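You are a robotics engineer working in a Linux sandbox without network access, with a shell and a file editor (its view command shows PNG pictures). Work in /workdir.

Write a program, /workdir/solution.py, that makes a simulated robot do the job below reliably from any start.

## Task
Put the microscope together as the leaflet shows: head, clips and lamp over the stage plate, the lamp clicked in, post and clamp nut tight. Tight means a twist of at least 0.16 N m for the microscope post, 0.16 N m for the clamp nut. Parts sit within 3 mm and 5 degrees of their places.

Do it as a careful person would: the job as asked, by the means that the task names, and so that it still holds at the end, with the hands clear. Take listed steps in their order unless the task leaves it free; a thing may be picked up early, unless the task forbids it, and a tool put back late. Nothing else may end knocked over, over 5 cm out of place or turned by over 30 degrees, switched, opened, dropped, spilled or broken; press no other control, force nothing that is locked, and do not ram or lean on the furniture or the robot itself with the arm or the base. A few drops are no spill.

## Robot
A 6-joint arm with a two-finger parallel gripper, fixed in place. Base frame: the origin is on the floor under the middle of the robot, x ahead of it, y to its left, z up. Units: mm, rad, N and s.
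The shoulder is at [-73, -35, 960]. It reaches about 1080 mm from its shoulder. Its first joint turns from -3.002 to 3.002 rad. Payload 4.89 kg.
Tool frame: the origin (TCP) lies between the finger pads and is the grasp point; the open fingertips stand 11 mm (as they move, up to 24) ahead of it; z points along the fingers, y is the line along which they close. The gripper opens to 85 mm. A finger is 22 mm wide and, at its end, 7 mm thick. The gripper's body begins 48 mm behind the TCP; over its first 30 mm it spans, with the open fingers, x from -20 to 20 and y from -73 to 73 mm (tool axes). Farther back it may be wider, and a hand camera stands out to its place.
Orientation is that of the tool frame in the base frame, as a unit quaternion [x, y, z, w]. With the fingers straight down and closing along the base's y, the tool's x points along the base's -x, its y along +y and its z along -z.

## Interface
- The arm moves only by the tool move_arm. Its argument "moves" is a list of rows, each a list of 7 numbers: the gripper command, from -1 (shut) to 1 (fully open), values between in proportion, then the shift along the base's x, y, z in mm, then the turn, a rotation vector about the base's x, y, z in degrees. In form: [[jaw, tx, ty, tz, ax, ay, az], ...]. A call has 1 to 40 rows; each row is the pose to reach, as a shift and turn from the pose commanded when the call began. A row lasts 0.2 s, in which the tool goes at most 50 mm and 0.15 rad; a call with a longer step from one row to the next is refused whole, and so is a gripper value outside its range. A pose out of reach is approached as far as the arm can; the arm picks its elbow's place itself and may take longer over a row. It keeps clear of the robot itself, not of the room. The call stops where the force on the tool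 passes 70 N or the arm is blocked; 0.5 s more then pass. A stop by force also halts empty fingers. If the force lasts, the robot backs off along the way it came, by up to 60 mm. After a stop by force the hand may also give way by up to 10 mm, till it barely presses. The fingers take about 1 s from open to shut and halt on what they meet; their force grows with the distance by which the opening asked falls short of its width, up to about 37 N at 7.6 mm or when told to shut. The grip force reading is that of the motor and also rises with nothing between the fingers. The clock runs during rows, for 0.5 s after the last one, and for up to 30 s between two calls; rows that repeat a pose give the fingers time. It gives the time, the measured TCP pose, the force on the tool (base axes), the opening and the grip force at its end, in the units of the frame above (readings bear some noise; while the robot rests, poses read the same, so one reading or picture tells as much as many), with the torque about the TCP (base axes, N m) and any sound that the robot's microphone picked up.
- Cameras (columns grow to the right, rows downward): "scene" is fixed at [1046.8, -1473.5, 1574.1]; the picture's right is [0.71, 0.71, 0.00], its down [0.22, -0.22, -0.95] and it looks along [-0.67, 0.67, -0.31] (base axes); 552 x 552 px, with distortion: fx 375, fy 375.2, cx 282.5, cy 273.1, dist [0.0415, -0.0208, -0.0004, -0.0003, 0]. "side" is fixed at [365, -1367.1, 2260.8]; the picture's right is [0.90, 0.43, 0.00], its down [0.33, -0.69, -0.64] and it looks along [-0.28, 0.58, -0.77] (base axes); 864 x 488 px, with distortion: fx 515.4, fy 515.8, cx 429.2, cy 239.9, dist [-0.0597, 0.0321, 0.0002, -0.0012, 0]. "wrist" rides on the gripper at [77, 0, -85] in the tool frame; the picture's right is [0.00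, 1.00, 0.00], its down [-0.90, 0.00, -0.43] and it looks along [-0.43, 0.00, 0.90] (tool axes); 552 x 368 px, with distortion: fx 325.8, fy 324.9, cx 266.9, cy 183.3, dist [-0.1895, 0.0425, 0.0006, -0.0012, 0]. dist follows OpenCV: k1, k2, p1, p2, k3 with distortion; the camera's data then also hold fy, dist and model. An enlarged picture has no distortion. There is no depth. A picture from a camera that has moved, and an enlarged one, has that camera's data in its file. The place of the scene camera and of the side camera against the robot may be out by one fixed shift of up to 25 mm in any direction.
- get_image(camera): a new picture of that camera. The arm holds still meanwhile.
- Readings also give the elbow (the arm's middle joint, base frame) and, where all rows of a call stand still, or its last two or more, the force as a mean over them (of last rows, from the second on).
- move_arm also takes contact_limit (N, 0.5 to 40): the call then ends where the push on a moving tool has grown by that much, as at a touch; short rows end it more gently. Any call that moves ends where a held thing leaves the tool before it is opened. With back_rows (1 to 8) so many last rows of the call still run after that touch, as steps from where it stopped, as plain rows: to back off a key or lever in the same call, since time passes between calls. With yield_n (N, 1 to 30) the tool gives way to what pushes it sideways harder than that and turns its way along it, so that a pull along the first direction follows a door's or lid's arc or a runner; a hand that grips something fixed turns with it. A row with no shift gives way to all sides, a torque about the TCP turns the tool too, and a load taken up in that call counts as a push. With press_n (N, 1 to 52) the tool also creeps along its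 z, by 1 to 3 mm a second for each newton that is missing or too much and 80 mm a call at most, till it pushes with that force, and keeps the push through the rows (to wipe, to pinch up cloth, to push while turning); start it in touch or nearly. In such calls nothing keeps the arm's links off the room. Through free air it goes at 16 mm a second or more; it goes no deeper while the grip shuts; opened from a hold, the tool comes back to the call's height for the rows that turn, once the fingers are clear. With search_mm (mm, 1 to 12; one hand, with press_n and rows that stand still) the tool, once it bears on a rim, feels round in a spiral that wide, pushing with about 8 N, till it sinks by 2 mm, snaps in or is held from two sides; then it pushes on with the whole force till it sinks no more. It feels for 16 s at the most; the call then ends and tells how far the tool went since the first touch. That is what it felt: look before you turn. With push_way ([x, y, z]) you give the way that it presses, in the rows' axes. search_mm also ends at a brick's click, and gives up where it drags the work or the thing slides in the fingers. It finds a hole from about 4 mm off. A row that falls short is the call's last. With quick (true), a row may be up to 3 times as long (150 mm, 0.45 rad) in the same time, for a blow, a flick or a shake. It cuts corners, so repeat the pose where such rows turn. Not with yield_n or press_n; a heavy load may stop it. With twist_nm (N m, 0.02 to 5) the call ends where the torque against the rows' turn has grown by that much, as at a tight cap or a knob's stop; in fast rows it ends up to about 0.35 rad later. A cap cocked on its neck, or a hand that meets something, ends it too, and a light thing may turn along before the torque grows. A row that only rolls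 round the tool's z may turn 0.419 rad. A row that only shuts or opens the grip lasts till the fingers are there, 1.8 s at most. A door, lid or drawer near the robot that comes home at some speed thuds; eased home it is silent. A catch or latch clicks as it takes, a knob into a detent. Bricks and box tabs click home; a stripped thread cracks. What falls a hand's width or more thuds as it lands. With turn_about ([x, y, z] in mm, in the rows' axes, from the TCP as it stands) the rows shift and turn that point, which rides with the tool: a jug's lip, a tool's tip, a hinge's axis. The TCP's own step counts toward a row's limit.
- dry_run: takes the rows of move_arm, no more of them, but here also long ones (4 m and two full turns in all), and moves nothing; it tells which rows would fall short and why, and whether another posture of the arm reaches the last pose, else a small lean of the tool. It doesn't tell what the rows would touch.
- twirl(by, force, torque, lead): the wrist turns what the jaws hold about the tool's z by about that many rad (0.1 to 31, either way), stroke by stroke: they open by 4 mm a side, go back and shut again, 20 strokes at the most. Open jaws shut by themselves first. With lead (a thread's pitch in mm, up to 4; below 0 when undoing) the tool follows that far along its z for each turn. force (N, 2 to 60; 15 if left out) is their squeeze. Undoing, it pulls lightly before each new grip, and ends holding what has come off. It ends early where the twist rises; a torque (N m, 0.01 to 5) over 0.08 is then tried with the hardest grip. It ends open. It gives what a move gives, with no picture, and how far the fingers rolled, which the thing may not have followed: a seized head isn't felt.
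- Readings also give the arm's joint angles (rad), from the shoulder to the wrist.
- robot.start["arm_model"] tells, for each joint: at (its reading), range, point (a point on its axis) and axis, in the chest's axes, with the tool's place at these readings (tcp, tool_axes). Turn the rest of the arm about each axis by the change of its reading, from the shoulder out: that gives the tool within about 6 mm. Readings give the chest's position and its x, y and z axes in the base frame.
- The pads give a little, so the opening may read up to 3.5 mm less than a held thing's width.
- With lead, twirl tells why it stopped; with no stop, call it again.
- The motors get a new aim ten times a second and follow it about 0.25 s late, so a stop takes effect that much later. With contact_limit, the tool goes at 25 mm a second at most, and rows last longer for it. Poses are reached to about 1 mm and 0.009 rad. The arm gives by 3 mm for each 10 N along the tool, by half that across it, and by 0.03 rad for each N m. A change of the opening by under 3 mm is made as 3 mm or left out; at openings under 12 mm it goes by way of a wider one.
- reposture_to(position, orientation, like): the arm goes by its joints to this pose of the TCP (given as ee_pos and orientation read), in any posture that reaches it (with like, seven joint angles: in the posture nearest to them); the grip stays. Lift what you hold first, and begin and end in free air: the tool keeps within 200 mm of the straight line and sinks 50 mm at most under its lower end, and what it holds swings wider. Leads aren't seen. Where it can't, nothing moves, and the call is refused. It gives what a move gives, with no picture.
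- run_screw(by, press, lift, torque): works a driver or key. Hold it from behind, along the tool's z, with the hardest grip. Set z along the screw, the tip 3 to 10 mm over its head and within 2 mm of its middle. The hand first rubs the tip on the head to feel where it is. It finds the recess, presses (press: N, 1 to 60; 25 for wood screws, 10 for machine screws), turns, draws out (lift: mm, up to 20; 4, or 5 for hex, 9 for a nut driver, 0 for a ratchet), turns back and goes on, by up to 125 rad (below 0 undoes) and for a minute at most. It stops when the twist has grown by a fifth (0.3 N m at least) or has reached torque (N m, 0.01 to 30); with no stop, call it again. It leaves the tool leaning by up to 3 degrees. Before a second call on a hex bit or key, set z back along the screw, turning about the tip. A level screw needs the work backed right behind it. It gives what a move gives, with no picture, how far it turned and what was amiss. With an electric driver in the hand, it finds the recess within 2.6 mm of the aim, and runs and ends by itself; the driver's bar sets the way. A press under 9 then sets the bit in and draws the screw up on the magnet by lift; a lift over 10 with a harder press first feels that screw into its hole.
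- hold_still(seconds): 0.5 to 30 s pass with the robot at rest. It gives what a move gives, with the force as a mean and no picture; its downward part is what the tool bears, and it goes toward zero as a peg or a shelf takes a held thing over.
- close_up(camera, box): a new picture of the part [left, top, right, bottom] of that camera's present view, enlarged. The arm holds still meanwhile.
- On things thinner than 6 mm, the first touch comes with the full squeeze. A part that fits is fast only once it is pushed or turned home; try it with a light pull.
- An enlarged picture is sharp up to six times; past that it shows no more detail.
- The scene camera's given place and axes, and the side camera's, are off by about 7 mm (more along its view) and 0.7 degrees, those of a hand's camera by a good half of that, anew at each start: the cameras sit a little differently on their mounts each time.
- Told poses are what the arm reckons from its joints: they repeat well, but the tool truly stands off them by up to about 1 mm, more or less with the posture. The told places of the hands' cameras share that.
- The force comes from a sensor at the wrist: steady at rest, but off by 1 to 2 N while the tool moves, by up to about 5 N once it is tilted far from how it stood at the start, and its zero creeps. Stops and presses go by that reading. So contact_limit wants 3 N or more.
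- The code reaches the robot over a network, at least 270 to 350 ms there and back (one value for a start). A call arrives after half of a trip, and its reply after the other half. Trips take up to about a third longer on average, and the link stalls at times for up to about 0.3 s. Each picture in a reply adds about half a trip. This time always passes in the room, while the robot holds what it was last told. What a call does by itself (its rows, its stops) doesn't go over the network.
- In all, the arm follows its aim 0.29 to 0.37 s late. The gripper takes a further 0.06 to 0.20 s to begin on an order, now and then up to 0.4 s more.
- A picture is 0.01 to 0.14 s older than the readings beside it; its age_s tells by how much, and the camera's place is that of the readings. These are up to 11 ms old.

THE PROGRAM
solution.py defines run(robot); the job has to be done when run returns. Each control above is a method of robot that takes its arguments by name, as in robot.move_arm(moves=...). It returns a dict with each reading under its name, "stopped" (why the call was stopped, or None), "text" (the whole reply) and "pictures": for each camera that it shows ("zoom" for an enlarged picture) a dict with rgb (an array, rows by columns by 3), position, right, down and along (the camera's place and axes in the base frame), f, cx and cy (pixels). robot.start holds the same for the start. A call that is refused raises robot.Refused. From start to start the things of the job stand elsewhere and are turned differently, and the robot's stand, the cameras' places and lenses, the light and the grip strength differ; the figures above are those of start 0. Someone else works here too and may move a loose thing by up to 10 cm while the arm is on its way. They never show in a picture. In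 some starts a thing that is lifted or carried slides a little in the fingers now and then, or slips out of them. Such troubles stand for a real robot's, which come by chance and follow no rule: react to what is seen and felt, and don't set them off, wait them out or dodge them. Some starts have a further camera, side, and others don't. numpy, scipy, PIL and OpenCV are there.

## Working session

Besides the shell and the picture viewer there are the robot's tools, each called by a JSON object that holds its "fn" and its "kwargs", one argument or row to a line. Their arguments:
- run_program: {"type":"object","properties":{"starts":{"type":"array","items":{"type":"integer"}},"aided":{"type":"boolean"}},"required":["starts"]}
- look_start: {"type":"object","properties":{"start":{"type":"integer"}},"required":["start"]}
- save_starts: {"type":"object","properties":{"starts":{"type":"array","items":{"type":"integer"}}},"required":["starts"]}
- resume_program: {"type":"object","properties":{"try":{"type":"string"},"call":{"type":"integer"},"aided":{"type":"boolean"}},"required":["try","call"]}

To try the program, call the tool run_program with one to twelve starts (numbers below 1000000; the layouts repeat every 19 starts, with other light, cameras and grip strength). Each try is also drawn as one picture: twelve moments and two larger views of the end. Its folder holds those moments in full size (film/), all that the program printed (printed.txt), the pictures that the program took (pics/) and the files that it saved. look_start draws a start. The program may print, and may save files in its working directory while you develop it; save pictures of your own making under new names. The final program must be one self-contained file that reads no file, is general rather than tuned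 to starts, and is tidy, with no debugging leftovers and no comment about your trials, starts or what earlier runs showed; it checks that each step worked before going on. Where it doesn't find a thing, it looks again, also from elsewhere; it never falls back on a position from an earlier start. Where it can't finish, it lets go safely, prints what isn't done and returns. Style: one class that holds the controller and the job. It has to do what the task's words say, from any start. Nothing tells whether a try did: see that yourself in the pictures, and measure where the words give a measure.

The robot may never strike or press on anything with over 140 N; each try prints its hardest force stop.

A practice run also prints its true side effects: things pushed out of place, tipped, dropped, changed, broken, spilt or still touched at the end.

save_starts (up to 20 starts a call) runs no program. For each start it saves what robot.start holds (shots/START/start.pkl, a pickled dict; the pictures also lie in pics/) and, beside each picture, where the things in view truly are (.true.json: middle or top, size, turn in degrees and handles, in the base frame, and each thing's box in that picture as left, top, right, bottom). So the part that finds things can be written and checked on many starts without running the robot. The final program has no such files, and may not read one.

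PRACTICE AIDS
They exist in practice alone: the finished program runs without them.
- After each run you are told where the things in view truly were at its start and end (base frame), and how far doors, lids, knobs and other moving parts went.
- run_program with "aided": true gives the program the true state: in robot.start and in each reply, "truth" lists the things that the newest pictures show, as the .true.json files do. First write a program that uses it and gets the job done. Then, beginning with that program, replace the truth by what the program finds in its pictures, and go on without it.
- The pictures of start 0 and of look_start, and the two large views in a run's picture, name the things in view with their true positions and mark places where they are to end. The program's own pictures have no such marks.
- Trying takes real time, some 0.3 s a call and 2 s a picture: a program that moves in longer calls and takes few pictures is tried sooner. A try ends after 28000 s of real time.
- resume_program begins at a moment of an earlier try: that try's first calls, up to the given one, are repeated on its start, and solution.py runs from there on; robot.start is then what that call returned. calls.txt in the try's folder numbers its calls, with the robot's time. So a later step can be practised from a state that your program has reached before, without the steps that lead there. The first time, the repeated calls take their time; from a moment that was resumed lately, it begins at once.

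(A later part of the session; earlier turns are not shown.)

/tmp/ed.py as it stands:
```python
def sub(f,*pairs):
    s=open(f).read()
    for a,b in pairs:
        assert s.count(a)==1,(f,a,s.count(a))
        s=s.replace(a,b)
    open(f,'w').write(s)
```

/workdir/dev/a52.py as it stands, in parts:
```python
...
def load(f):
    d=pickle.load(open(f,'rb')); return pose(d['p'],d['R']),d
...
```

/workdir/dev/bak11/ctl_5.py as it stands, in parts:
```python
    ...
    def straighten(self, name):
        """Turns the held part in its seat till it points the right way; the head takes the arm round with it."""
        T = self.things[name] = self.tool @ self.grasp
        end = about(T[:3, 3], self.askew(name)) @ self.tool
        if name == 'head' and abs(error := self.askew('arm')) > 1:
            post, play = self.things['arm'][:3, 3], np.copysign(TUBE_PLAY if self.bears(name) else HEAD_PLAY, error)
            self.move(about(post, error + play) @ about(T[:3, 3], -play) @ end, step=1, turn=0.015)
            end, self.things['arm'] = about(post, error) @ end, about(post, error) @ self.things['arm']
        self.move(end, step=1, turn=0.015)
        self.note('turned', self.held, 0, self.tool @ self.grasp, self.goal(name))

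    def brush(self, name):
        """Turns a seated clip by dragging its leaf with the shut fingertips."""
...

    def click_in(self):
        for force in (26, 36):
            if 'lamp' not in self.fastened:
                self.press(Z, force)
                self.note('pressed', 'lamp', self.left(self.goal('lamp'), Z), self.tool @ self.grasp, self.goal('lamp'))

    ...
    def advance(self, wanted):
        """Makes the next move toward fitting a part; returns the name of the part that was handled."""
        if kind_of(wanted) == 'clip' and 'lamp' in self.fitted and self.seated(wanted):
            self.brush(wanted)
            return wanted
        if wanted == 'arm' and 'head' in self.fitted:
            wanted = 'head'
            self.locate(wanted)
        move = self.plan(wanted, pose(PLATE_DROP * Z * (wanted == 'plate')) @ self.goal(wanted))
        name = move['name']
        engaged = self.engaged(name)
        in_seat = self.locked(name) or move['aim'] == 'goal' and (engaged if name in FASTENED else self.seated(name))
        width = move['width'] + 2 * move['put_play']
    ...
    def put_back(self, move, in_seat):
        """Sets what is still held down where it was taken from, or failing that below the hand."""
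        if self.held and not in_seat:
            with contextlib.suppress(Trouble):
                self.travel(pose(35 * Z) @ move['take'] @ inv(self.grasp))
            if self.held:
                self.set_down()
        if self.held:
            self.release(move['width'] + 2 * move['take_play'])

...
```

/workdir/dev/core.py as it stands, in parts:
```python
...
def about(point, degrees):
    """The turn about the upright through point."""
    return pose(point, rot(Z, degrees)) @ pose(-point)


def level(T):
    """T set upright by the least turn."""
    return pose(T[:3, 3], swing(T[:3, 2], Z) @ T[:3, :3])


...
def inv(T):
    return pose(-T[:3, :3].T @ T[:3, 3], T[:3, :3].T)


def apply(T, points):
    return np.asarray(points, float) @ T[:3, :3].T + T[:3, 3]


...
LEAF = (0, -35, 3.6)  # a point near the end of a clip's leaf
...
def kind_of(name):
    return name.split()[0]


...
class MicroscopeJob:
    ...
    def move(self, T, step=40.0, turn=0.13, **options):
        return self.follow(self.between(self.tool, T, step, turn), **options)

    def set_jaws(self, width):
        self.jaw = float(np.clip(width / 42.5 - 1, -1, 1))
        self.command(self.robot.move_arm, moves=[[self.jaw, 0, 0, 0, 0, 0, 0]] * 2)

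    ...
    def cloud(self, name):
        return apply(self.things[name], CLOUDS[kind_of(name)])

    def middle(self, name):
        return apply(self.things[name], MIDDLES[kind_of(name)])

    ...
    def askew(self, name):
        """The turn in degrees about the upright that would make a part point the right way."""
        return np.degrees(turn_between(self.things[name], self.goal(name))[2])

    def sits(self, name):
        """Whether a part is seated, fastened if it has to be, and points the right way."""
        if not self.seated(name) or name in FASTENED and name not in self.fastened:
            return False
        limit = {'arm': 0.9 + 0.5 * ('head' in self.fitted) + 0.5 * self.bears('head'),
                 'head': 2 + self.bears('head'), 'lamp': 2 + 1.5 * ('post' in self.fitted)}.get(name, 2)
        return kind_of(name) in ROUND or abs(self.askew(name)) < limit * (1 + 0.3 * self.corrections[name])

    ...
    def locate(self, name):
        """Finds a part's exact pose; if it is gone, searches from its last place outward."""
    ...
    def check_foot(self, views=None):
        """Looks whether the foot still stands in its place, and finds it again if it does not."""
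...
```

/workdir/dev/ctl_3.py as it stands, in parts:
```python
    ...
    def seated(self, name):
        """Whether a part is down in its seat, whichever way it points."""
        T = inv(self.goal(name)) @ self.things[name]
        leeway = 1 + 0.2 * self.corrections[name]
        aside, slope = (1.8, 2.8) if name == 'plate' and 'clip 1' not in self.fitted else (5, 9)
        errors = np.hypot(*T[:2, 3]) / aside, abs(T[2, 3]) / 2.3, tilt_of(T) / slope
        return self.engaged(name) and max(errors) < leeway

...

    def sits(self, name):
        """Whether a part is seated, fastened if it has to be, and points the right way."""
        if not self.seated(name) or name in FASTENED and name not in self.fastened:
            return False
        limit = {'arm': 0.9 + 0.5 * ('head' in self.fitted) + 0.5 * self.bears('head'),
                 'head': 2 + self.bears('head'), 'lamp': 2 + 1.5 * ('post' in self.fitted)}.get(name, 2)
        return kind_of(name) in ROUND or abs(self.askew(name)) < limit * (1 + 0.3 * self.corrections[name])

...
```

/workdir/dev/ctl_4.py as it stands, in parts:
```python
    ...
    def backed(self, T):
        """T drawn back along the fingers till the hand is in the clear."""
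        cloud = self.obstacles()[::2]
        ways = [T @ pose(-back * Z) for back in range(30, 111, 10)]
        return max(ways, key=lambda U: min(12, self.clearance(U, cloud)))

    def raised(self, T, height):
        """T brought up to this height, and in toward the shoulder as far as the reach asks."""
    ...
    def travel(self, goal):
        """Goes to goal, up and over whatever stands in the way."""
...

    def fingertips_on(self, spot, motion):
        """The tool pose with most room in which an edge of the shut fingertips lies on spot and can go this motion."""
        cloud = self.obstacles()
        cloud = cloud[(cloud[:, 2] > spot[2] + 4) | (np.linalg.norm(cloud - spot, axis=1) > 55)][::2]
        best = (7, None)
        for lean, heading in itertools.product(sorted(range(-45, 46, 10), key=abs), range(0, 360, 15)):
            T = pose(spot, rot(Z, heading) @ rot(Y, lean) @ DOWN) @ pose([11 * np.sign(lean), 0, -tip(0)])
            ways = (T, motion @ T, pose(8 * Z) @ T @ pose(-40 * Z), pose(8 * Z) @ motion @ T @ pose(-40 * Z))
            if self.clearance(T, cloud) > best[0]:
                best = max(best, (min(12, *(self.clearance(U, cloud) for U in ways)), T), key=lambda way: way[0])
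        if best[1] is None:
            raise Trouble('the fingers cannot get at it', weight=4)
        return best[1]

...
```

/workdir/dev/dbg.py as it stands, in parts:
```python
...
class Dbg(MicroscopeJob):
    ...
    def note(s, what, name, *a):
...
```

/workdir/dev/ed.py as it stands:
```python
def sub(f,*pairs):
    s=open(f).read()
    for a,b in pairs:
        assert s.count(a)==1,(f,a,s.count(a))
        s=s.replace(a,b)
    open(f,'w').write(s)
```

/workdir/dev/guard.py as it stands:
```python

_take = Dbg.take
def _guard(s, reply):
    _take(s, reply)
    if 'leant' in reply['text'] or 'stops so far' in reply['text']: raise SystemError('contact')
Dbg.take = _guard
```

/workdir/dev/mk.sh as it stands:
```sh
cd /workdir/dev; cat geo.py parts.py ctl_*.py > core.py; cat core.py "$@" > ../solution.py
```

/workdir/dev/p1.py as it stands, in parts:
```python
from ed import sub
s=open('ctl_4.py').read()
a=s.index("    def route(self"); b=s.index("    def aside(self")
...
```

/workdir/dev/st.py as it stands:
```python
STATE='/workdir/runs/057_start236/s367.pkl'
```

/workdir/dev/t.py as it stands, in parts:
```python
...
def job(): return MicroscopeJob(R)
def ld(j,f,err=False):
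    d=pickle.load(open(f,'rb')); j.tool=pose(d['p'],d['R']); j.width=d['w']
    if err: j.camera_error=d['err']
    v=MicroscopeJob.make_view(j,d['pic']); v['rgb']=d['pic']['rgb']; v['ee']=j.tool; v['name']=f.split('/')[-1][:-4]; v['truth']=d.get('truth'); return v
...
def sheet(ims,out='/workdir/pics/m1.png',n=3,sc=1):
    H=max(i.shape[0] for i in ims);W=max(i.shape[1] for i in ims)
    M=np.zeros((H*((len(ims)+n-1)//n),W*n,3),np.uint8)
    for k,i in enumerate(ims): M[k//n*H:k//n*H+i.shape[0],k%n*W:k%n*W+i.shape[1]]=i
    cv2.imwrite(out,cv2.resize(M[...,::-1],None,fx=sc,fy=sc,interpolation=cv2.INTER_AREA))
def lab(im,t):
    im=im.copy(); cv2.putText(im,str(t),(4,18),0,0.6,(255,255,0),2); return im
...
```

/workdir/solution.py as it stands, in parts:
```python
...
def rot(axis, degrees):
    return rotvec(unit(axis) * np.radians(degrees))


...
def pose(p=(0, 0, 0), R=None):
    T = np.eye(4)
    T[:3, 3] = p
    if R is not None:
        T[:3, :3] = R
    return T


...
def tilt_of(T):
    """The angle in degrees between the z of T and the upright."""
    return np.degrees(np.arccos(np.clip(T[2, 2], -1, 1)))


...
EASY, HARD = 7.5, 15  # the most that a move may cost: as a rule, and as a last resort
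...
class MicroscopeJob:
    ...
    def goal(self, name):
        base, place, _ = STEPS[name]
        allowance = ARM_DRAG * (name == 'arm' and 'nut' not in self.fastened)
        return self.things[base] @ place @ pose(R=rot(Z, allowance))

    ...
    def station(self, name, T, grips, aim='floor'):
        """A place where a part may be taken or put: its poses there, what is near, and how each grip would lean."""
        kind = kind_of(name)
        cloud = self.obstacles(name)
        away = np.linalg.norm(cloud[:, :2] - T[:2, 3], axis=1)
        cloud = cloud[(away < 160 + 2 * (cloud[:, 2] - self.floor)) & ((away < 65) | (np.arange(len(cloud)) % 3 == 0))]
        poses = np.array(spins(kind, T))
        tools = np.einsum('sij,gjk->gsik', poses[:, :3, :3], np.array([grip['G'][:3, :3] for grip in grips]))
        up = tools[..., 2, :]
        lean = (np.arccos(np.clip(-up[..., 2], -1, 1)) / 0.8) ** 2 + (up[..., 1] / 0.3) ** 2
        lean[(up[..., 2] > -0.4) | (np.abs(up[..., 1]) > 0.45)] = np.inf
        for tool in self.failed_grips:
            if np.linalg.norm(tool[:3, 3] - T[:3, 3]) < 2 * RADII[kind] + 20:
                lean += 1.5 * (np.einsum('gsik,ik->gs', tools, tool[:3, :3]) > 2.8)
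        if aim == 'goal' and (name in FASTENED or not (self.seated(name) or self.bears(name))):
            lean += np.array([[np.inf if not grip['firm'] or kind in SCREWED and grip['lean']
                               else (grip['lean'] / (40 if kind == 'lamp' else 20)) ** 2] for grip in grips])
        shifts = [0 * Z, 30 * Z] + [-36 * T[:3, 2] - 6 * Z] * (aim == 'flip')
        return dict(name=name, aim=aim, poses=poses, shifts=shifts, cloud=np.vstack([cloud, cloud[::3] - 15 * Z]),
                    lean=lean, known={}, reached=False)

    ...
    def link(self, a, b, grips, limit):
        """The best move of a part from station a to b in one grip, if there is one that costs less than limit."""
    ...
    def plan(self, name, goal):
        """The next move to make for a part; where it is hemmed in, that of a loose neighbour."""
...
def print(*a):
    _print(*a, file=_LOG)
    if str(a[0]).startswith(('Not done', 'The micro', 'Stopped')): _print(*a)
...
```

```bash
cd /workdir/runs/063_start255; grep -v "twist\|search" log.txt | cut -c1-190 | head -130
```

```text
== [294] t=769 arm
[298] foot foot 0.89 [ 0.4 -0.5 -0. ] [0.  0.  0.1] at [321.5 590.6 759.2] tilt 0
[308] measure arm 0.23 GOAL [0.4 1.3 2.7] [4.5 0.1 6.3]
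[324] measure arm 0.19 [  -7.1 -117.7    4.4] [  6.5  18.2 174. ] at [455.2 677.9 772.7] tilt 87
[340] measure arm 0.22 [ -6.8 -96.2   3.7] [ 22.    8.1 177.2] at [479.5 663.7 772.2] tilt 105
[362] measure arm 0.20 [  3.7 -87.3  -9.3] [ -4.4  -8.2 174.5] at [355.7 791.3 778.1] tilt 91
[410] caught arm 0.70  at [332.2 590.6 878. ] tilt 30
[414] measure arm 0.67 [-0.2 -0.1 -0.2] [-0.   0.1 -0. ] at [332.  590.8 877.8] tilt 30
[414] plan arm floor cost 1.1 lean (15 15) w 36 held 29.5 play 6 6
[417] before arm 0.66 [0.1 0.1 0.1] [ 0.1 -0.4  0.1] at [332.2 590.7 877.8] tilt 30
[418] down arm 0.00 [0.2 0.  0. ] [ 0.  -0.2  0.1] F=[ 0.7  0.4 -0.5]
[420] shut arm 0.64 [ 0.3 -0.1 -0.2] [0.4 0.1 0.2] w=36.0
[423] grasp arm 0.25 [-5.2  0.4 18.5] [ -0.6 -22.    0.2] w=34.8
arm: it does not lie in the fingers as it should
[432] foot foot 0.96 [ 0.2 -0.1 -0. ] [-0.  0.  0.] at [321.7 591.  759.2] tilt 0
[442] measure arm 0.20 [-36.3 -92.7 -67.3] [121.1 -64.1  28. ] at [347.  610.3 773.5] tilt 164
[452] measure arm 0.19 GOAL [ 0.9 -0.5 -1.9] [   0.7   -5.4 -174.7]
[462] measure arm 0.75 [ 0.3  0.1 -1. ] [-0.3 -0.   0.2] at [206.9 512.2 759.9] tilt 180
[462] plan arm floor cost 5.4 lean (52 63) w 36 held 20.0 play 3.5 6
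[465] before arm 0.73 [ 0.1  0.5 -0.4] [ 0.2 -0.1  0.1] at [207.3 512.1 760.5] tilt 180
[466] down arm 0.00 [0.4 0.1 0.5] [ 0.   0.1 -0.2] F=[ 0.8  1.6 -1.1]
[468] shut arm 0.67 [ 0.1 -0.   0.3] [ 0.3  0.1 -0.2] w=36.0
[471] grasp arm 0.66 [ 0.1 -0.1 -0.6] [-0.2 -0.7  0.1] w=36.0
[472] touch arm -1.56 [-0.  -1.3 -0.9] [-0.5 -0.1  0. ] F=[ 0.9  1.  -2.9]
   [474] w=48.5 F=[ 1.5  1.5 -3.1] heard: thud
[485] measure arm 0.24 [ -1.6 -27.3 -61. ] [-11.4 154.4 -80.8] at [ 57.3 768.7 764.8] tilt 167
[501] measure arm 0.67 [0.  0.1 0.4] [-0.  -0.2 -0.1] at [ 54.1 763.5 763.6] tilt 0
[501] plan arm goal cost 1.7 lean (0 0) w 67 held 11.5 play 6 6
[504] before arm 0.71 [-0.   0.1  0.2] [ 0.1  0.  -0. ] at [ 54.1 763.4 763.8] tilt 0
[505] down arm 0.00 [ 0.5 -0.2  0.1] [ 0.1 -0.1  0. ] F=[-0.3  0.7 -0.5]
[507] shut arm 0.74 [ 0.1  0.1 -0.3] [-0.  -0.2  0.1] w=66.8
[510] grasp arm 0.72 [-0.4 -0.1  0.5] [ 0.5  0.7 -0.2] w=66.8
[511] base foot 0.89 [ 0.4 -0.3 -0. ] [ 0.  -0.   0.1] at [321.6 590.7 759.2] tilt 0
[512] touch arm -0.41 [ 0.6 -0.4 -0.4] [-0.2  0.  -0.2] F=[-0.5  0.2 -2. ]
[519] measure arm 0.68 GOAL [ 0.5  0.1 -0.4] [ 1.2  0.3 -0.3]
[527] foot foot 0.93 [ 0.4 -0.7 -0. ] [-0. -0.  0.] at [321.4 590.5 759.2] tilt 0
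[527] inspect plate 0.00 GOAL [-0.1 -0.9 -2.2] [3.3 5.2 0.2]
[527] inspect clip 1 0.40 GOAL [ 0.1 -0.3 -1.1] [-2.1  3.7  1. ]
[527] inspect clip 2 0.80 GOAL [ 0.8 -1.4  0.3] [ 0.3 -1.5 -0.9]
[527] inspect lamp 0.73 GOAL [ 0.4 -0.3  0.2] [-0.1  0.9 -0.6]
[527] inspect post 0.68 GOAL [ 1.2 -0.2 -1.6] [ 0.2 -0.4  0. ]
[527] inspect ring 0.89 GOAL [ 1.  -0.5  0.5] [-0.9 -1.8 -0. ]
[527] inspect arm 0.71 GOAL [ 0.7 -0.2 -0.6] [ 1.1  0.1 -0.3]
== [527] t=1546 plate
[531] measure plate 0.82 GOAL [ 1.  -1.1 -0.1] [0.2 0.2 0. ]
== [531] t=1557 clip 1
[535] measure clip 1 0.75 GOAL [ 1.  -0.5 -0.3] [ -1.8   0.2 -28. ]
[539] brush clip 1 0.00 [ 1.9 -0.3  2.2] [ 0.2 -0.3  0.3] F=[-2.3 -0.9  1.7]
[540] brushed clip 1 0.00 [1.9 1.3 0.5] [0.1 0.1 0.2] F=[-2.8  2.9  2.8]
[546] foot foot 0.94 [ 0.7 -0.6 -0. ] [-0.  0. -0.] at [321.6 590.3 759.2] tilt 0
[550] measure clip 1 0.80 GOAL [ 0.9 -0.4 -0.1] [ -1.1   0.4 -18.3]
[554] brush clip 1 0.00 [2.1 0.1 1.6] [-0.1 -0.4 -0.2] F=[-1.7 -0.5  0. ]
[555] brushed clip 1 0.00 [2.  0.5 0. ] [0.  0.  0.4] F=[-3.8  2.2  3.9]
[561] foot foot 0.94 [ 0.7 -0.5 -0. ] [-0.   0.   0.1] at [321.7 590.4 759.2] tilt 0
[565] measure clip 1 0.81 GOAL [ 0.8 -0.7  0.1] [ -1.    0.2 -17.8]
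[569] brush clip 1 0.00 [2.1 0.3 1.9] [-0.  -0.  -0.3] F=[-1.9 -0.8 -0.3]
[570] brushed clip 1 0.00 [ 2.6  1.  -0.1] [-0.5  0.2 -0.2] F=[-3.3  3.3  4.8]
[576] foot foot 0.93 [ 1.  -0.5 -0. ] [-0.   0.   0.1] at [321.9 590.1 759.2] tilt 0
[580] measure clip 1 0.80 GOAL [-0.2 -0.1 -0.1] [ -1.1   0.4 -18. ]
[584] brush clip 1 0.00 [ 2.  -0.1  1.7] [-0.1 -0.  -0.1] F=[-1.7 -0.8  0.1]
[585] brushed clip 1 0.00 [ 2.8  0.2 -0.7] [-0.2  0.1 -0.1] F=[-5.5  2.   5.9]
[591] foot foot 0.94 [-0.  -0.2  0. ] [-0.   0.   0.1] at [321.7 590.  759.2] tilt 0
[595] measure clip 1 0.80 GOAL [ 0.3  0.  -0.1] [ -1.    0.3 -17.8]
[599] brush clip 1 0.00 [1.8 0.  1.9] [ 0.  -0.1 -0. ] F=[-2.  -0.6 -0.1]
[600] brushed clip 1 0.00 [ 2.6  0.5 -0.3] [-0.1 -0.1  0. ] F=[-5.1  2.4  5.9]
[606] foot foot 0.93 [ 0.1  0.1 -0. ] [-0.   0.   0.1] at [322.  590.2 759.2] tilt 0
[610] measure clip 1 0.80 GOAL [ 0.3 -0.2 -0. ] [ -1.    0.5 -17.8]
[614] brush clip 1 0.00 [ 2.3 -0.2  1.7] [-0.2  0.  -0.1] F=[-1.6 -0.5  0.1]
[615] brushed clip 1 0.00 [ 2.8  0.5 -0.7] [-0.6  0.  -0.2] F=[-3.   3.5  4.7]
[621] foot foot 0.93 [0.6 0.1 0. ] [-0.   0.   0.1] at [322.4 589.7 759.2] tilt 0
[625] measure clip 1 0.79 GOAL [ 0.5 -0.2 -0.1] [ -1.1   0.4 -17.8]
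[629] brush clip 1 0.00 [ 2.  -0.6  2. ] [-0.1 -0.2 -0.2] F=[-1.8 -1.1 -0.4]
[630] brushed clip 1 0.00 [ 2.5 -0.7 -0.5] [-0.3  0.2 -0.1] F=[-4.2  3.   5.9]
[636] foot foot 0.93 [ 0.3  0.1 -0. ] [0.  0.  0.2] at [322.2 590.  759.2] tilt 0
[640] measure clip 1 0.80 GOAL [ 0.6 -0.1 -0.2] [ -1.    0.3 -17.6]
[644] brush clip 1 0.00 [ 1.9 -0.2  1.7] [0.1 0.1 0.3] F=[-1.8 -0.7 -0.1]
[645] brushed clip 1 0.00 [ 2.5 -0.1 -0.5] [0.1 0.3 0.4] F=[-5.   2.7  5.9]
[651] foot foot 0.94 [ 0.6 -0.  -0. ] [-0.   0.   0.3] at [322.3 589.7 759.2] tilt 0
[655] measure clip 1 0.82 GOAL [ 0.7 -0.3 -0. ] [ -1.1   0.2 -17.7]
[659] brush clip 1 0.00 [1.8 0.6 1.9] [ 0.1 -0.1  0.1] F=[-1.5 -0.5 -0.1]
[660] brushed clip 1 0.00 [ 2.9  0.8 -0.9] [0.2 0.1 0.2] F=[-4.6  2.6  5.7]
[666] foot foot 0.93 [ 1.   0.4 -0. ] [-0.   0.   0.3] at [322.9 589.8 759.2] tilt 0
[670] measure clip 1 0.79 GOAL [-0.1 -0.5 -0.2] [ -1.1   0.5 -17.8]
[674] brush clip 1 0.00 [ 1.9 -0.5  1.9] [-0.1  0.   0.1] F=[-1.7 -0.9  0. ]
[675] brushed clip 1 0.00 [1.9 0.  0.1] [-0.2  0.2  0.2] F=[-3.1  2.7  3.6]
[681] foot foot 0.94 [-0.2 -0.3  0. ] [-0.   0.   0.1] at [322.6 589.7 759.2] tilt 0
[685] measure clip 1 0.61 GOAL [ 0.2 -0.4 -0. ] [  0.   -0.4 -16.3]
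[689] brush clip 1 0.00 [ 1.6 -0.7  1.2] [-0.2 -0.2 -0. ] F=[-1.3 -0.6  0. ]
[690] brushed clip 1 0.00 [ 1.9  0.2 -0.8] [-0.5 -0.3  0. ] F=[-3.6  2.6  5.3]
[696] foot foot 0.93 [ 0.3 -0.4  0. ] [-0.   0.   0.2] at [322.8 589.3 759.2] tilt 0
[700] measure clip 1 0.80 GOAL [ 0.3 -0.7  0. ] [ -1.2   0.3 -17.8]
[704] brush clip 1 0.00 [2.  0.3 1.9] [ 0.3 -0.1 -0.1] F=[-1.7 -1.2 -0.2]
[705] brushed clip 1 0.00 [ 2.9  0.9 -0.5] [-0.1  0.1 -0. ] F=[-3.4  3.   5.3]
[711] foot foot 0.93 [ 0.3 -0.5  0. ] [-0.   0.   0.2] at [322.7 589.2 759.2] tilt 0
[715] measure clip 1 0.81 GOAL [ 0.5 -0.3 -0.2] [ -1.    0.3 -17.7]
[719] brush clip 1 0.00 [1.1 0.3 2.2] [0.1 0.2 0.1] F=[-1.5 -1.   0.1]
[720] brushed clip 1 0.00 [1.5 0.9 0.2] [0.1 0.1 0.5] F=[-3.2  2.5  3.4]
[726] foot foot 0.92 [-0.2 -0.3  0. ] [0.  0.  0.2] at [322.5 589.7 759.2] tilt 0
[730] measure clip 1 0.80 GOAL [ 0.6 -0.4 -0.1] [ -1.1   0.4 -17.5]
[734] brush clip 1 0.00 [1.7 0.2 2. ] [ 0.   0.  -0.2] F=[-1.5 -0.9 -0.3]
[735] brushed clip 1 0.00 [ 2.3  0.7 -0.4] [-0.   0.1 -0.1] F=[-3.8  2.8  5.3]
== [737] t=2079 nut
[741] foot foot 0.94 [ 0.5 -0.2  0. ] [-0.   0.   0.3] at [323.1 589.3 759.2] tilt 0
[745] measure nut 0.75 [-4.3  0.3 -0.1] [  0.3   0.5 155.5] at [ 89.7 687.5 754. ] tilt 0
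[745] plan nut goal cost 1.5 lean (0 0) w 30 held 12.5 play 6 6
[748] before nut 0.81 [-0.4  0.1 -0.7] [   0.1   -0.  -166.8] at [ 90.1 687.7 753.3] tilt 0
[749] down nut 0.00 [0.1 0.5 0. ] [-0.  -0.2  0. ] F=[-0.3 -0.1 -0.6]
[751] shut nut 0.80 [-0.3  0.2  0.3] [-0.4  0.2 -0. ] w=30.0
[754] grasp nut 0.69 [-0.2  0.   0.1] [ 0.1 -0.6 -0. ] w=30.0
[755] base foot 0.95 [ 0.5 -0.7 -0. ] [-0.   0.   0.2] at [322.8 588.9 759.2] tilt 0
[756] touch nut 7.55 [-0.3 -0.4  7.6] [ 0.3  0.1 -0.1] F=[-0.3  0.3  0.5]
   [757] w=45.2 F=[ 0.   0.5 -0.5] fingers rolled: 18.5 | strokes: 7
[757] twirl thread 0
   [758] w=45.2 F=[ 0.2  0.1 -0.3] fingers rolled: 15.708 | strokes: 6
[758] twirl thread 0
   [759] w=45.2 F=[ 0.2 -0.3  0.1] fingers rolled: 4.084 | strokes: 3
[759] twirl thread 0
   [762] w=29.5 F=[ 0.2 -0.1 -0.7] stopped in row 33: the torque grew by the amount asked; the commanded pose is now the measured one
[763] twirl eased True
[780] measure nut 0.79 GOAL [ 0.4 -0.3 -0.5] [-0.9 -0.1  0. ]
[788] foot foot 0.91 [ 0.6 -0.6 -0. ] [-0.   0.   0.3] at [322.9 588.9 759.1] tilt 0
[788] inspect clip 2 0.80 GOAL [-0.  -1.2 -0.4] [-0.7  2.3  0.1]
[788] inspect lamp 0.69 GOAL [ 0.8 -0.4 -1.1] [-1.6 -1.6  4.6]
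[788] inspect post 0.70 GOAL [ 0.2 -0.7  0. ] [-0.1  0.  -0. ]
[788] inspect ring 0.86 GOAL [ 0.6 -0.8 -0.2] [-0.4  0.2  0. ]
[788] inspect plate 0.82 GOAL [ 1.8 -0.6 -2. ] [0.2 2.2 0. ]
[788] inspect nut 0.85 GOAL [ 0.2 -0.3 -0.9] [-0.3  0.1 -0. ]
== [788] t=2353 lamp
[792] measure lamp 0.68 GOAL [ 0.5 -0.5 -0.9] [-0.3 -0.8  2.2]
== [792] t=2361 arm
```

```bash
cd /workdir/dev; cat > e10.py <<'EOF'
from t import *
j=job(); ims=[]
for n in (420,423,430,432,563,565):
    f=glob.glob(f'/workdir/runs/063_start255/v{n}_*.pkl')
    if f: v=ld(j,f[0],True); ims.append(lab(v['rgb'][::-1,::-1],v['name']))
sheet(ims)
EOF
python3 e10.py; sed -n 1,3p /workdir/runs/063_start255/calls.txt; tail -25 /workdir/runs/063_start255/log.txt | cut -c1-150
```

```text
1 3.1 s move_arm
2 3.4 s close_up
3 8.7 s move_arm
== [878] t=2560 eyepiece 2
[882] measure eyepiece 2 0.87 [-0.8  0.2  0.6] [0. 0. 0.] at [381.4 427.1 767.7] tilt 0
[886] measure head 0.65 GOAL [-0.1  0.3 -0.5] [ 0.4 -0.5 -0.5]
[886] plan eyepiece 2 goal cost 1.3 lean (7 18) w 29 held 20.0 play 6 6
[889] before eyepiece 2 0.67 [-0.2  0.2 -0.1] [  0.   -0.  -61.8] at [381.3 426.9 767.7] tilt 0
[890] down eyepiece 2 0.00 [ 0.2 -0.   0.3] [-0.1 -0.2 -0.1] F=[-0.7 -0.1  0. ]
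[892] shut eyepiece 2 0.76 [0.2 0.2 0.7] [-0.1  0.2 -0.1] w=28.5
[895] grasp eyepiece 2 0.76 [ 0.1  0.  -0.1] [-0.1  0.1 -0.1] w=28.5
[896] base head 0.56 [-0.4  0.2 -0. ] [0.  0.  0.5] at [304.1 572.2 888.2] tilt 0
[897] touch eyepiece 2 0.95 [-0.3 -0.1  0.9] [ 0.  -0.1  0. ] F=[ 0.6 -0.2 -0.2]
[904] measure eyepiece 2 0.83 GOAL [0.6 0.4 0.2] [-0.1 -0.5 89.6]
[912] foot foot 0.90 [ 0.2 -1.   0. ] [-0.  -0.   0.3] at [322.4 588.9 759.2] tilt 0
[912] inspect clip 2 0.88 GOAL [ 0.6 -0.1 -0.7] [-0.6  0.1 -0.7]
[912] inspect post 0.64 GOAL [-0.9 -3.3  0.1] [-2.6  0.5 -0. ]
[912] inspect ring 0.81 GOAL [1.4 0.8 0.1] [ 0.5 -4.1  0. ]
[912] inspect plate 0.80 GOAL [ 0.6 -0.4 -1.7] [ 3.  -2.8  0. ]
[912] inspect nut 0.79 GOAL [-0.1  0.3 -1.1] [-0.5  2.  -0.1]
[912] inspect lamp 0.78 GOAL [-1.2 -0.3 -3. ] [-1.   1.6  2.8]
[912] inspect head 0.67 GOAL [-0.1  2.2  0.3] [ 1.4 -0.8 -1.1]
[912] inspect arm 0.62 GOAL [ 0.7  0.5 -0.8] [ 0.4  0.3 -0.9]
[912] inspect eyepiece 1 0.72 GOAL [-0.7  1.4 -0.8] [ 0.9 -0.5 90.4]
[912] inspect eyepiece 2 0.63 GOAL [-0.2  0.9 -0.7] [ 0.1 -1.  89.5]
== [912] t=2638 lamp
[916] measure lamp 0.70 GOAL [ 0.1  0.3 -0.3] [-0.2 -0.3  2.2]
Not done: clip 1.
```

View /workdir/pics/m1.png

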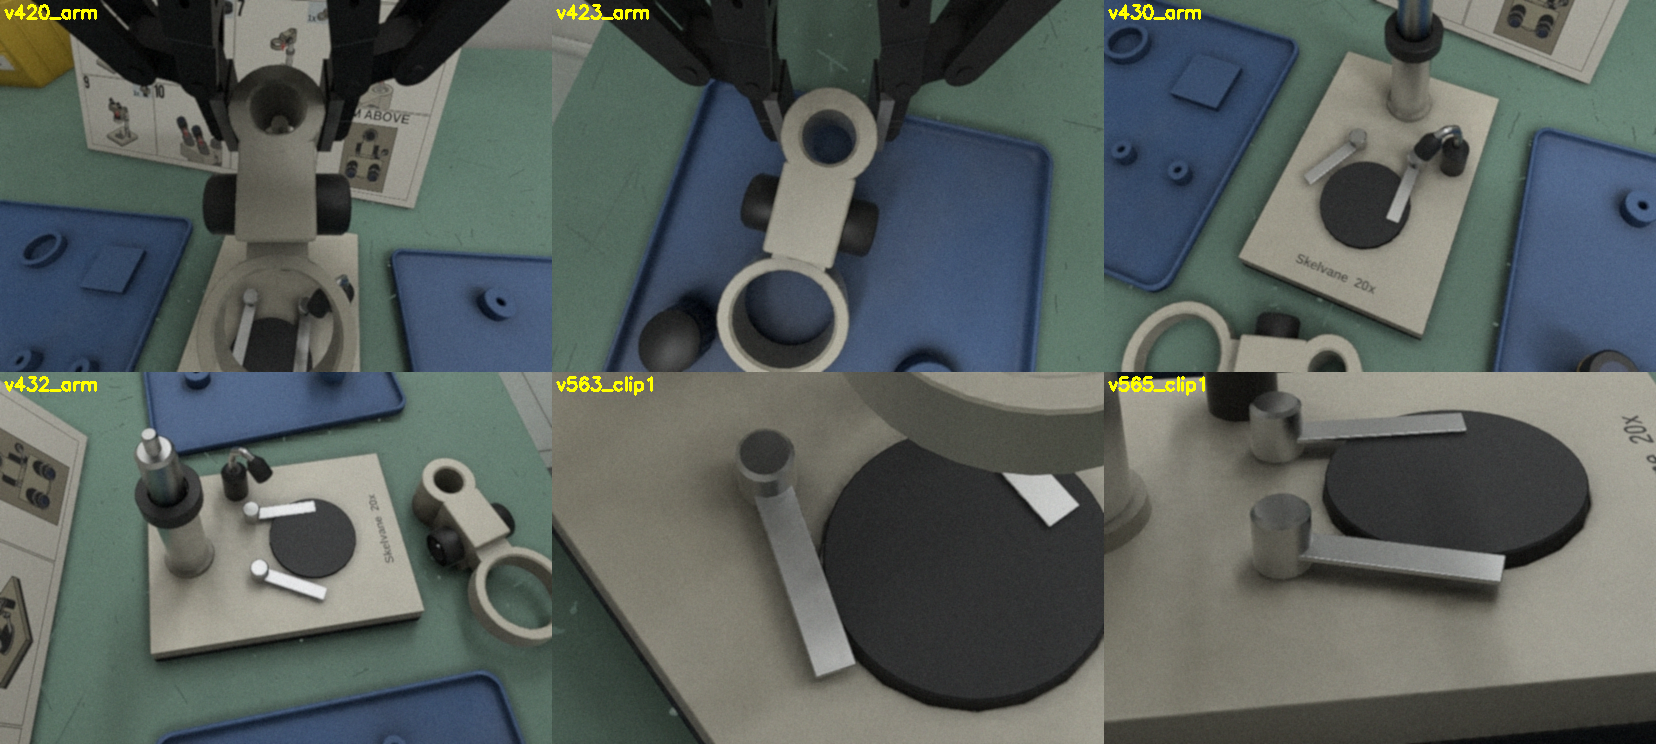

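```bash
cd /workdir/dev; cat > /tmp/p.py <<'EOF'
from ed import sub
sub('ctl_4.py',("(np.abs(up[..., 1]) > 0.45)","(np.abs(up[..., 1]) > 0.55)"))
EOF
PYTHONPATH=. python3 /tmp/p.py; sh mk.sh; cp bak11/solution.py ../solution.py; cat > e11.py <<'EOF'
from t import *
def show(g): return f"{g['name']} {g['aim']} cost {g['cost']:.1f} w {g['width']} lean {g['lean']} firm {g['firm']} tilts {[round(180-tilt_of(P@g['G'])) for P in (g['take'],g['put'])]} held {.5*np.sum(g['strip'] < g['depth']-.7)} play {g['take_play']} {g['put_play']}"
def fresh():
    j=job(); j.__dict__.update(pickle.load(open('/tmp/st255.pkl','rb'))); return j
j=fresh(); G=j.goal('arm')
for turn in (6,-30,30,90):
    j.things['arm']=G@pose([0,0,36.5],rot(Z,turn)@rot(X,30.3))
    print(turn,show(j.plan('arm',G)))
for extra in ([],['arm'],['arm','nut','head']):
  for name,a in (('clip 1',-18),('clip 1',-30),('clip 1',-60),('clip 2',18),('clip 2',30),('clip 2',60)):
    j=fresh()
    for n in extra: j.things[n]=j.goal(n); j.fitted.add(n)
    j.things[name]=j.goal(name)@pose(R=rot(Z,a)); t0=time.time()
    grips=j.grips('clip',j.things[name],True)
    g=j.link(j.station(name,j.things[name],grips),j.station(name,j.goal(name),grips,'goal'),grips,HARD)
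    print(extra,name,a,g and show(g),round(time.time()-t0),flush=True)
EOF
python3 e11.py
```

```text
6 arm goal cost 5.1 w 66.8 lean 0.0 firm True tilts [30, 0] held 11.5 play 6 6
-30 arm goal cost 4.9 w 66.8 lean 0.0 firm True tilts [30, 0] held 11.5 play 6 6
30 arm goal cost 5.1 w 66.8 lean 0.0 firm True tilts [30, 0] held 11.5 play 6 6
90 arm goal cost 5.0 w 66.8 lean 0.0 firm True tilts [30, 0] held 11.5 play 6 6
[] clip 1 -18 clip 1 goal cost 11.2 w 12 lean 37.5 firm True tilts [37, 37] held 2.0 play 3.5 3.5 1
[] clip 1 -30 clip 1 goal cost 10.9 w 12 lean -15.0 firm True tilts [15, 15] held 2.0 play 6 2 1
[] clip 1 -60 clip 1 goal cost 12.3 w 12 lean -22.5 firm True tilts [22, 22] held 2.0 play 3.5 2 1
[] clip 2 18 None 1
[] clip 2 30 None 1
[] clip 2 60 None 1
['arm'] clip 1 -18 clip 1 goal cost 14.5 w 12 lean 37.5 firm True tilts [37, 37] held 2.0 play 3.5 3.5 2
['arm'] clip 1 -30 None 2
['arm'] clip 1 -60 None 2
['arm'] clip 2 18 None 1
['arm'] clip 2 30 None 2
['arm'] clip 2 60 None 2
['arm', 'nut', 'head'] clip 1 -18 None 3
['arm', 'nut', 'head'] clip 1 -30 None 3
['arm', 'nut', 'head'] clip 1 -60 None 3
['arm', 'nut', 'head'] clip 2 18 None 2
['arm', 'nut', 'head'] clip 2 30 None 3
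['arm', 'nut', 'head'] clip 2 60 None 3
```

```bash
cd /workdir/dev; cat > /tmp/p.py <<'EOF'
from ed import sub
sub('ctl_4.py',
('''    def fingertips_on(self, spot, motion):
        """The tool pose with most room in which an edge of the shut fingertips lies on spot and can go this motion."""
''','''    def fingertips_on(self, spot, motion, headings=range(0, 360, 15)):
        """The tool pose with most room in which an edge of the shut fingertips lies on spot and can go this motion."""
'''),
("key=abs), range(0, 360, 15)):\n            T = pose(spot,","key=abs), headings):\n            T = pose(spot,"))
sub('ctl_5.py',
('''    def click_in(self):''','''    def beside_plate(self, name):
        """Whether a clip's leaf has swung off the plate and dropped below its rim."""
        return np.linalg.norm((self.cloud(name) - self.middle('plate'))[:, :2], axis=1).min() > 28

    def hitch(self, name):
        """Pushes a clip's leaf against the plate's rim with the side of a fingertip, and rubs it up over the rim."""
        T, error = level(self.things[name]), self.askew(name)
        inward, bearing = np.sign(error) * X, np.degrees(np.arctan2(T[1, 0], T[0, 0]))
        spot = apply(T, LEAF * (1 - Z) - 15 * inward)
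        self.set_jaws(0)
        above = pose(8 * Z) @ self.fingertips_on(spot, about(T[:3, 3], error / 2), (bearing + 90, bearing - 90))
        self.travel(self.backed(above))
        if self.move(above, step=10, contact_limit=5):
            self.move(pose(-12 * Z) @ above, step=1, contact_limit=3)
            self.note('hitch', name, 0, self.tool, pose(-8 * Z) @ above)
            self.move(pose(1.5 * Z) @ self.tool, step=1)
            self.note('hitch up', name, 0, self.tool, pose(-8 * Z) @ above)
            self.move(about(T[:3, 3], error) @ self.tool, step=0.5, turn=0.015, contact_limit=3)
            self.note('hitch in', name, 0, self.tool, pose(-8 * Z) @ above)
            self.move(pose(5 * Z) @ about(T[:3, 3], 4 * np.sign(error)) @ self.tool, step=0.5)
            self.note('hitched', name, 0, self.tool, pose(-8 * Z) @ above)
            self.jolted = True
            self.move(pose(8 * Z) @ self.tool, step=4)
        self.move(self.backed(self.tool), step=12)

    def click_in(self):'''),
('''            self.brush(wanted)
''','''            (self.hitch if self.beside_plate(wanted) else self.brush)(wanted)
'''),
('''        """Sets what is still held down where it was taken from, or failing that below the hand."""
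        if self.held and not in_seat:
            with contextlib.suppress(Trouble):
                self.travel(pose(35 * Z) @ move['take'] @ inv(self.grasp))
''','''        """Sets what is still held down on its lay-by or where it was taken from, or failing that below the hand."""
        if self.held and not in_seat:
            with contextlib.suppress(Trouble):
                self.travel(pose(35 * Z) @ move['put' if move['aim'] == 'floor' else 'take'] @ inv(self.grasp))
'''))
EOF
PYTHONPATH=. python3 /tmp/p.py; cat st.py; ls ../runs/063_start255/s*.pkl; sed -n '529,533p' ../runs/063_start255/calls.txt
echo "STATE='/workdir/runs/063_start255/s531.pkl'" > st.py
cat > r15.py <<'EOF'

def run(robot):
    j = Dbg(robot, STATE)
    name = 'clip 1'
    for k in range(4):
        j.locate(name)
        print('####', j.askew(name), j.beside_plate(name))
        if j.sits(name): break
        j.advance(name)
    j.locate(name)
    j.check_foot()
    j.move(j.raised(j.tool, j.floor + 350))
EOF
sh mk.sh; cat > e12.py <<'EOF'
from t import *
for extra in ([],['arm'],['arm','nut']):
  for name,a in (('clip 1',-18),('clip 1',-30),('clip 1',-60),('clip 2',18),('clip 2',30),('clip 2',60),('clip 1',-14)):
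    j=job(); j.__dict__.update(pickle.load(open('/tmp/st255.pkl','rb'))); j.width=0
    for n in extra: j.things[n]=j.goal(n); j.fitted.add(n)
    T=j.things[name]=j.goal(name)@pose(R=rot(Z,a)); error=j.askew(name)
    inward, bearing = np.sign(error) * X, np.degrees(np.arctan2(T[1, 0], T[0, 0]))
    spot = apply(T, LEAF * (1 - Z) - 15 * inward)
    try: U=j.fingertips_on(spot, about(T[:3, 3], error / 2), (bearing + 90, bearing - 90)); r=(round(180-tilt_of(U)), (inv(T)@U)[:3,1], apply(inv(j.things['foot']),spot))
    except Trouble as t: r=t
    print(extra,name,a,j.beside_plate(name),r)
EOF
python3 e12.py; sh mk.sh dbg.py guard.py st.py r15.py
```

```text
STATE='/workdir/runs/057_start236/s367.pkl'
../runs/063_start255/s294.pkl
../runs/063_start255/s527.pkl
../runs/063_start255/s531.pkl
../runs/063_start255/s737.pkl
../runs/063_start255/s788.pkl
../runs/063_start255/s792.pkl
../runs/063_start255/s810.pkl
../runs/063_start255/s846.pkl
../runs/063_start255/s850.pkl
../runs/063_start255/s878.pkl
../runs/063_start255/s912.pkl
529 1553.1 s close_up
530 1556.9 s move_arm
531 1557.1 s close_up
532 1564.0 s move_arm
533 1564.3 s close_up
[] clip 1 -18 True (5, array([-1.,  0., -0.]), array([-46.08, -14.65,   0.  ]))
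[] clip 1 -30 True (5, array([-1.,  0., -0.]), array([-51.49,  -8.81,  -0.  ]))
[] clip 1 -60 True (35, array([-1.,  0., -0.]), array([-58.81,   9.49,   0.  ]))
[] clip 2 18 True (45, array([-1., -0., -0.]), array([ 46.08, -14.65,   0.  ]))
[] clip 2 30 True the fingers cannot get at it
[] clip 2 60 True the fingers cannot get at it
[] clip 1 -14 False (5, array([-1.,  0., -0.]), array([-44.02, -16.33,  -0.  ]))
['arm'] clip 1 -18 True the fingers cannot get at it
['arm'] clip 1 -30 True the fingers cannot get at it
['arm'] clip 1 -60 True (45, array([ 1., -0.,  0.]), array([-58.81,   9.49,   0.  ]))
['arm'] clip 2 18 True the fingers cannot get at it
['arm'] clip 2 30 True the fingers cannot get at it
['arm'] clip 2 60 True the fingers cannot get at it
['arm'] clip 1 -14 False the fingers cannot get at it
['arm', 'nut'] clip 1 -18 True the fingers cannot get at it
['arm', 'nut'] clip 1 -30 True the fingers cannot get at it
['arm', 'nut'] clip 1 -60 True (45, array([ 1., -0.,  0.]), array([-58.81,   9.49,   0.  ]))
['arm', 'nut'] clip 2 18 True the fingers cannot get at it
['arm', 'nut'] clip 2 30 True the fingers cannot get at it
['arm', 'nut'] clip 2 60 True the fingers cannot get at it
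['arm', 'nut'] clip 1 -14 False the fingers cannot get at it
```

```bash
cd /workdir/dev; cat > /tmp/p.py <<'EOF'
from ed import sub
import re
sub('ctl_4.py',
('''    def fingertips_on(self, spot, motion, headings=range(0, 360, 15)):
''','''    def fingertips_on(self, spot, motion):
'''),
("key=abs), headings):\n            T = pose(spot,","key=abs), range(0, 360, 15)):\n            T = pose(spot,"))
s=open('ctl_5.py').read()
a,b=s.index('    def beside_plate('),s.index('    def click_in(')
open('ctl_5.py','w').write(s[:a]+s[b:])
sub('ctl_5.py',
('''        if kind_of(wanted) == 'clip' and 'lamp' in self.fitted and self.seated(wanted):
            (self.hitch if self.beside_plate(wanted) else self.brush)(wanted)
''','''        if kind_of(wanted) == 'clip' and 'lamp' in self.fitted and self.seated(wanted) and not 0 < self.gap(wanted) < 3:
            self.brush(wanted)
'''),
('''            end, self.things['arm'] = about(post, error) @ end, about(post, error) @ self.things['arm']
''','''            end, self.things['arm'] = about(post, error) @ end, about(post, error) @ self.things['arm']
        if kind_of(name) == 'clip' and self.gap(name) > 0:
            for stop in (self.tool, end):
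                self.move(pose(3 * Z) @ stop, step=1, turn=0.03)
'''))
sub('ctl_3.py',
('''    def sits(self, name):''','''    def gap(self, clip):
        """How far a clip's leaf lies from bearing on the plate; once off it, it drops below the plate's rim."""
        return np.linalg.norm((self.cloud(clip) - self.middle('plate'))[:, :2], axis=1).min() - 27.5

    def sits(self, name):'''))
EOF
PYTHONPATH=. python3 /tmp/p.py; sed -i 's/j.beside_plate(name)/j.gap(name)/; s/range(4)/range(6)/; s/^        j.advance(name)/        try: j.advance(name)\n        except Trouble as t: print("rig", t)/' r15.py; cat r15.py; sh mk.sh dbg.py guard.py st.py r15.py; diff <(cat bak11/ctl_[45].py) <(cat ctl_[45].py)
```

```text
def run(robot):
    j = Dbg(robot, STATE)
    name = 'clip 1'
    for k in range(6):
        j.locate(name)
        print('####', j.askew(name), j.gap(name))
        if j.sits(name): break
        try: j.advance(name)
        except Trouble as t: print("rig", t)
    j.locate(name)
    j.check_foot()
    j.move(j.raised(j.tool, j.floor + 350))
183c183
<         lean[(up[..., 2] > -0.4) | (np.abs(up[..., 1]) > 0.45)] = np.inf
---
>         lean[(up[..., 2] > -0.4) | (np.abs(up[..., 1]) > 0.55)] = np.inf
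456a457,459
>         if kind_of(name) == 'clip' and self.gap(name) > 0:
>             for stop in (self.tool, end):
>                 self.move(pose(3 * Z) @ stop, step=1, turn=0.03)
575c578
<         if kind_of(wanted) == 'clip' and 'lamp' in self.fitted and self.seated(wanted):
---
>         if kind_of(wanted) == 'clip' and 'lamp' in self.fitted and self.seated(wanted) and not 0 < self.gap(wanted) < 3:
612c615
<         """Sets what is still held down where it was taken from, or failing that below the hand."""
---
>         """Sets what is still held down on its lay-by or where it was taken from, or failing that below the hand."""
615c618
<                 self.travel(pose(35 * Z) @ move['take'] @ inv(self.grasp))
---
>                 self.travel(pose(35 * Z) @ move['put' if move['aim'] == 'floor' else 'take'] @ inv(self.grasp))
```

{"fn": "resume_program", "kwargs": {
  "try": "063_start255",
  "call": 531
}}

```text
start 255: the program ran to its end; ended at 1736 s after 68 calls; force stops 0; side effects: none; picture: runs/064_start255/film.png
truly, at the start (base frame, mm): round stage plate middle [231.0, 720.0, 754.0], turned -43.0 degrees; stage clip middle [149.0, 667.0, 758.0], turned -43.0 degrees; stage clip middle [183.0, 636.0, 758.0], turned -43.0 degrees; stop ring middle [141.0, 717.0, 750.0], turned 132.0 degrees; focus arm middle [83.0, 804.0, 764.0], turned -43.0 degrees; microscope head middle [501.0, 344.0, 797.0], turned 65.0 degrees; eyepiece middle [382.0, 427.0, 766.0], turned -41.0 degrees; eyepiece middle [414.0, 391.0, 766.0], turned 132.0 degrees; spot lamp middle [450.0, 445.0, 752.0], turned 149.0 degrees; microscope post middle [180.0, 782.0, 811.0], turned -43.0 degrees; clamp nut middle [92.0, 690.0, 753.0], turned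 -43.0 degrees; microscope foot middle [322.0, 590.0, 759.0], turned -45.0 degrees; blue parts tray middle [482.0, 414.0, 748.0], turned -41.0 degrees; microscope leaflet middle [447.0, 824.0, 873.0], turned -51.0 degrees; blue parts tray middle [138.0, 746.0, 748.0], turned -43.0 degrees
truly, at the end (base frame, mm): round stage plate middle [305.0, 572.0, 762.0], turned -76.0 degrees; stage clip middle [304.0, 601.0, 763.0], turned -43.0 degrees; stage clip middle [333.0, 572.0, 763.0], turned -46.0 degrees; stop ring middle [363.0, 631.0, 842.0], turned 95.0 degrees; focus arm middle [330.0, 597.0, 867.0], turned -43.0 degrees; microscope head middle [501.0, 344.0, 797.0], turned 65.0 degrees; eyepiece middle [382.0, 427.0, 766.0], turned -41.0 degrees; eyepiece middle [414.0, 391.0, 766.0], turned 132.0 degrees; spot lamp middle [358.0, 574.0, 788.0], turned -43.0 degrees; microscope post middle [363.0, 631.0, 833.0], turned -57.0 degrees; clamp nut middle [90.0, 687.0, 753.0], turned -43.0 degrees; microscope foot middle [322.0, 590.0, 759.0], turned -45.0 degrees; blue parts tray middle [482.0, 414.0, 748.0], turned -41.0 degrees; microscope leaflet middle [447.0, 824.0, 873.0], turned -51.0 degrees; blue parts tray middle [134.0, 743.0, 748.0], turned -42.0 degrees
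```

```bash
cd /workdir/runs/064_start255; cut -c1-170 log.txt
```

```text
[535] measure clip 1 0.76 GOAL [ 0.7 -0.5 -0.1] [ -2.   -0.4 -28.1]
#### 28.091517389989715 5.992237440041606
[539] brush clip 1 0.00 [2.2 0.1 2.4] [-0.3  0.3 -0.3] F=[-1.7 -0.9  1.6]
[540] brushed clip 1 0.00 [2.1 0.2 0.7] [-0.6  0.4 -0.1] F=[-3.1  1.5  4.1]
[546] measure clip 1 0.79 GOAL [ 1.1 -0.4  0.3] [ -0.3  -0.2 -18.1]
#### 18.103951468118236 0.7306223665852265
[546] plan clip 1 floor cost 14.7 lean (38 40) w 12 held 2.0 play 2 6
[549] before clip 1 0.95 [ 0.  -0.9 -2. ] [-1.  -0.6 -0.4] at [299.3 605.9 762.5] tilt 1
[550] down clip 1 0.00 [-0.1  0.  -0.5] [ 0.1  0.  -0.1] F=[-1.5 -0.2 -1.2]
rig the fingers did not close on it as they should
[557] measure clip 1 0.79 GOAL [ 0.5 -0.5  0.4] [ -1.   -0.8 -16.7]
#### 16.68998841680213 0.5000489031328037
[557] plan clip 1 floor cost 14.2 lean (38 40) w 12 held 2.0 play 3.5 6
[560] before clip 1 0.99 [ 0.9 -0.4 -2.5] [-0.6 -0.2 -0.8] at [299.9 605.4 762.2] tilt 2
[561] down clip 1 0.00 [-0.4  0.5 -0.3] [ 0.   0.2 -0.1] F=[-1.4 -0.4 -1. ]
rig the fingers did not close on it as they should
[568] measure clip 1 0.80 GOAL [ 0.7 -0.6  0.2] [ -1.2  -1.  -16.2]
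#### 16.20724224204482 -0.010462829053626166
[572] brush clip 1 0.00 [0.9 0.2 0.2] [ 0.1  0.1 -0.2] F=[-1.9 -0.9  0.5]
[573] brushed clip 1 0.00 [ 1.4  0.6 -0.4] [ 0.  -0.1 -0.1] F=[-2.1  0.9  3.1]
[579] measure clip 1 0.80 GOAL [ 1.4 -0.6  0.1] [-1.1  0.  -3.5]
#### 3.5417053304315678 -8.47966969972607
[583] brush clip 1 0.00 [ 0.5 -0.1  0.2] [-0.1 -0.  -0. ] F=[-1.4 -0.6 -0.7]
[584] brushed clip 1 0.00 [0.7 0.4 0.2] [-0.2  0.   0.1] F=[-2.4  0.3  1.2]
[590] measure clip 1 0.76 GOAL [ 1.1 -0.5  0.9] [ 0.1 -0.6  1.8]
#### -1.802089307549419 -11.793805547553884
[594] measure clip 1 0.78 GOAL [ 1.  -0.7  0.3] [-1.1 -1.   1.7]
[598] foot foot 0.95 [ 0.9 -0.6 -0. ] [-0.   0.   0.1] at [321.8 590.2 759.2] tilt 0
```

```bash
cd /workdir/dev; cat > /tmp/p.py <<'EOF'
from ed import sub
sub('ctl_5.py',
('''        if kind_of(wanted) == 'clip' and 'lamp' in self.fitted and self.seated(wanted) and not 0 < self.gap(wanted) < 3:
            self.brush(wanted)
            return wanted
''','''        if kind_of(wanted) == 'clip' and 'lamp' in self.fitted and self.seated(wanted):
            if self.corrections[wanted] < 3 or not self.off_plate(wanted):
                self.brush(wanted)
                return wanted
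'''),
("kind_of(name) == 'clip' and self.gap(name) > 0:","kind_of(name) == 'clip' and self.off_plate(name):"))
sub('ctl_3.py',
('''    def gap(self, clip):
        """How far a clip's leaf lies from bearing on the plate; once off it, it drops below the plate's rim."""
        return np.linalg.norm((self.cloud(clip) - self.middle('plate'))[:, :2], axis=1).min() - 27.5
''','''    def off_plate(self, clip):
        """Whether a clip's leaf has swung off the plate, so that it has to be lifted back over the plate's rim."""
        return np.linalg.norm((self.cloud(clip) - self.middle('plate'))[:, :2], axis=1).min() > 27.6
'''))
EOF
PYTHONPATH=. python3 /tmp/p.py; sh mk.sh dbg.py r14.py
```

```text
(no output)
```

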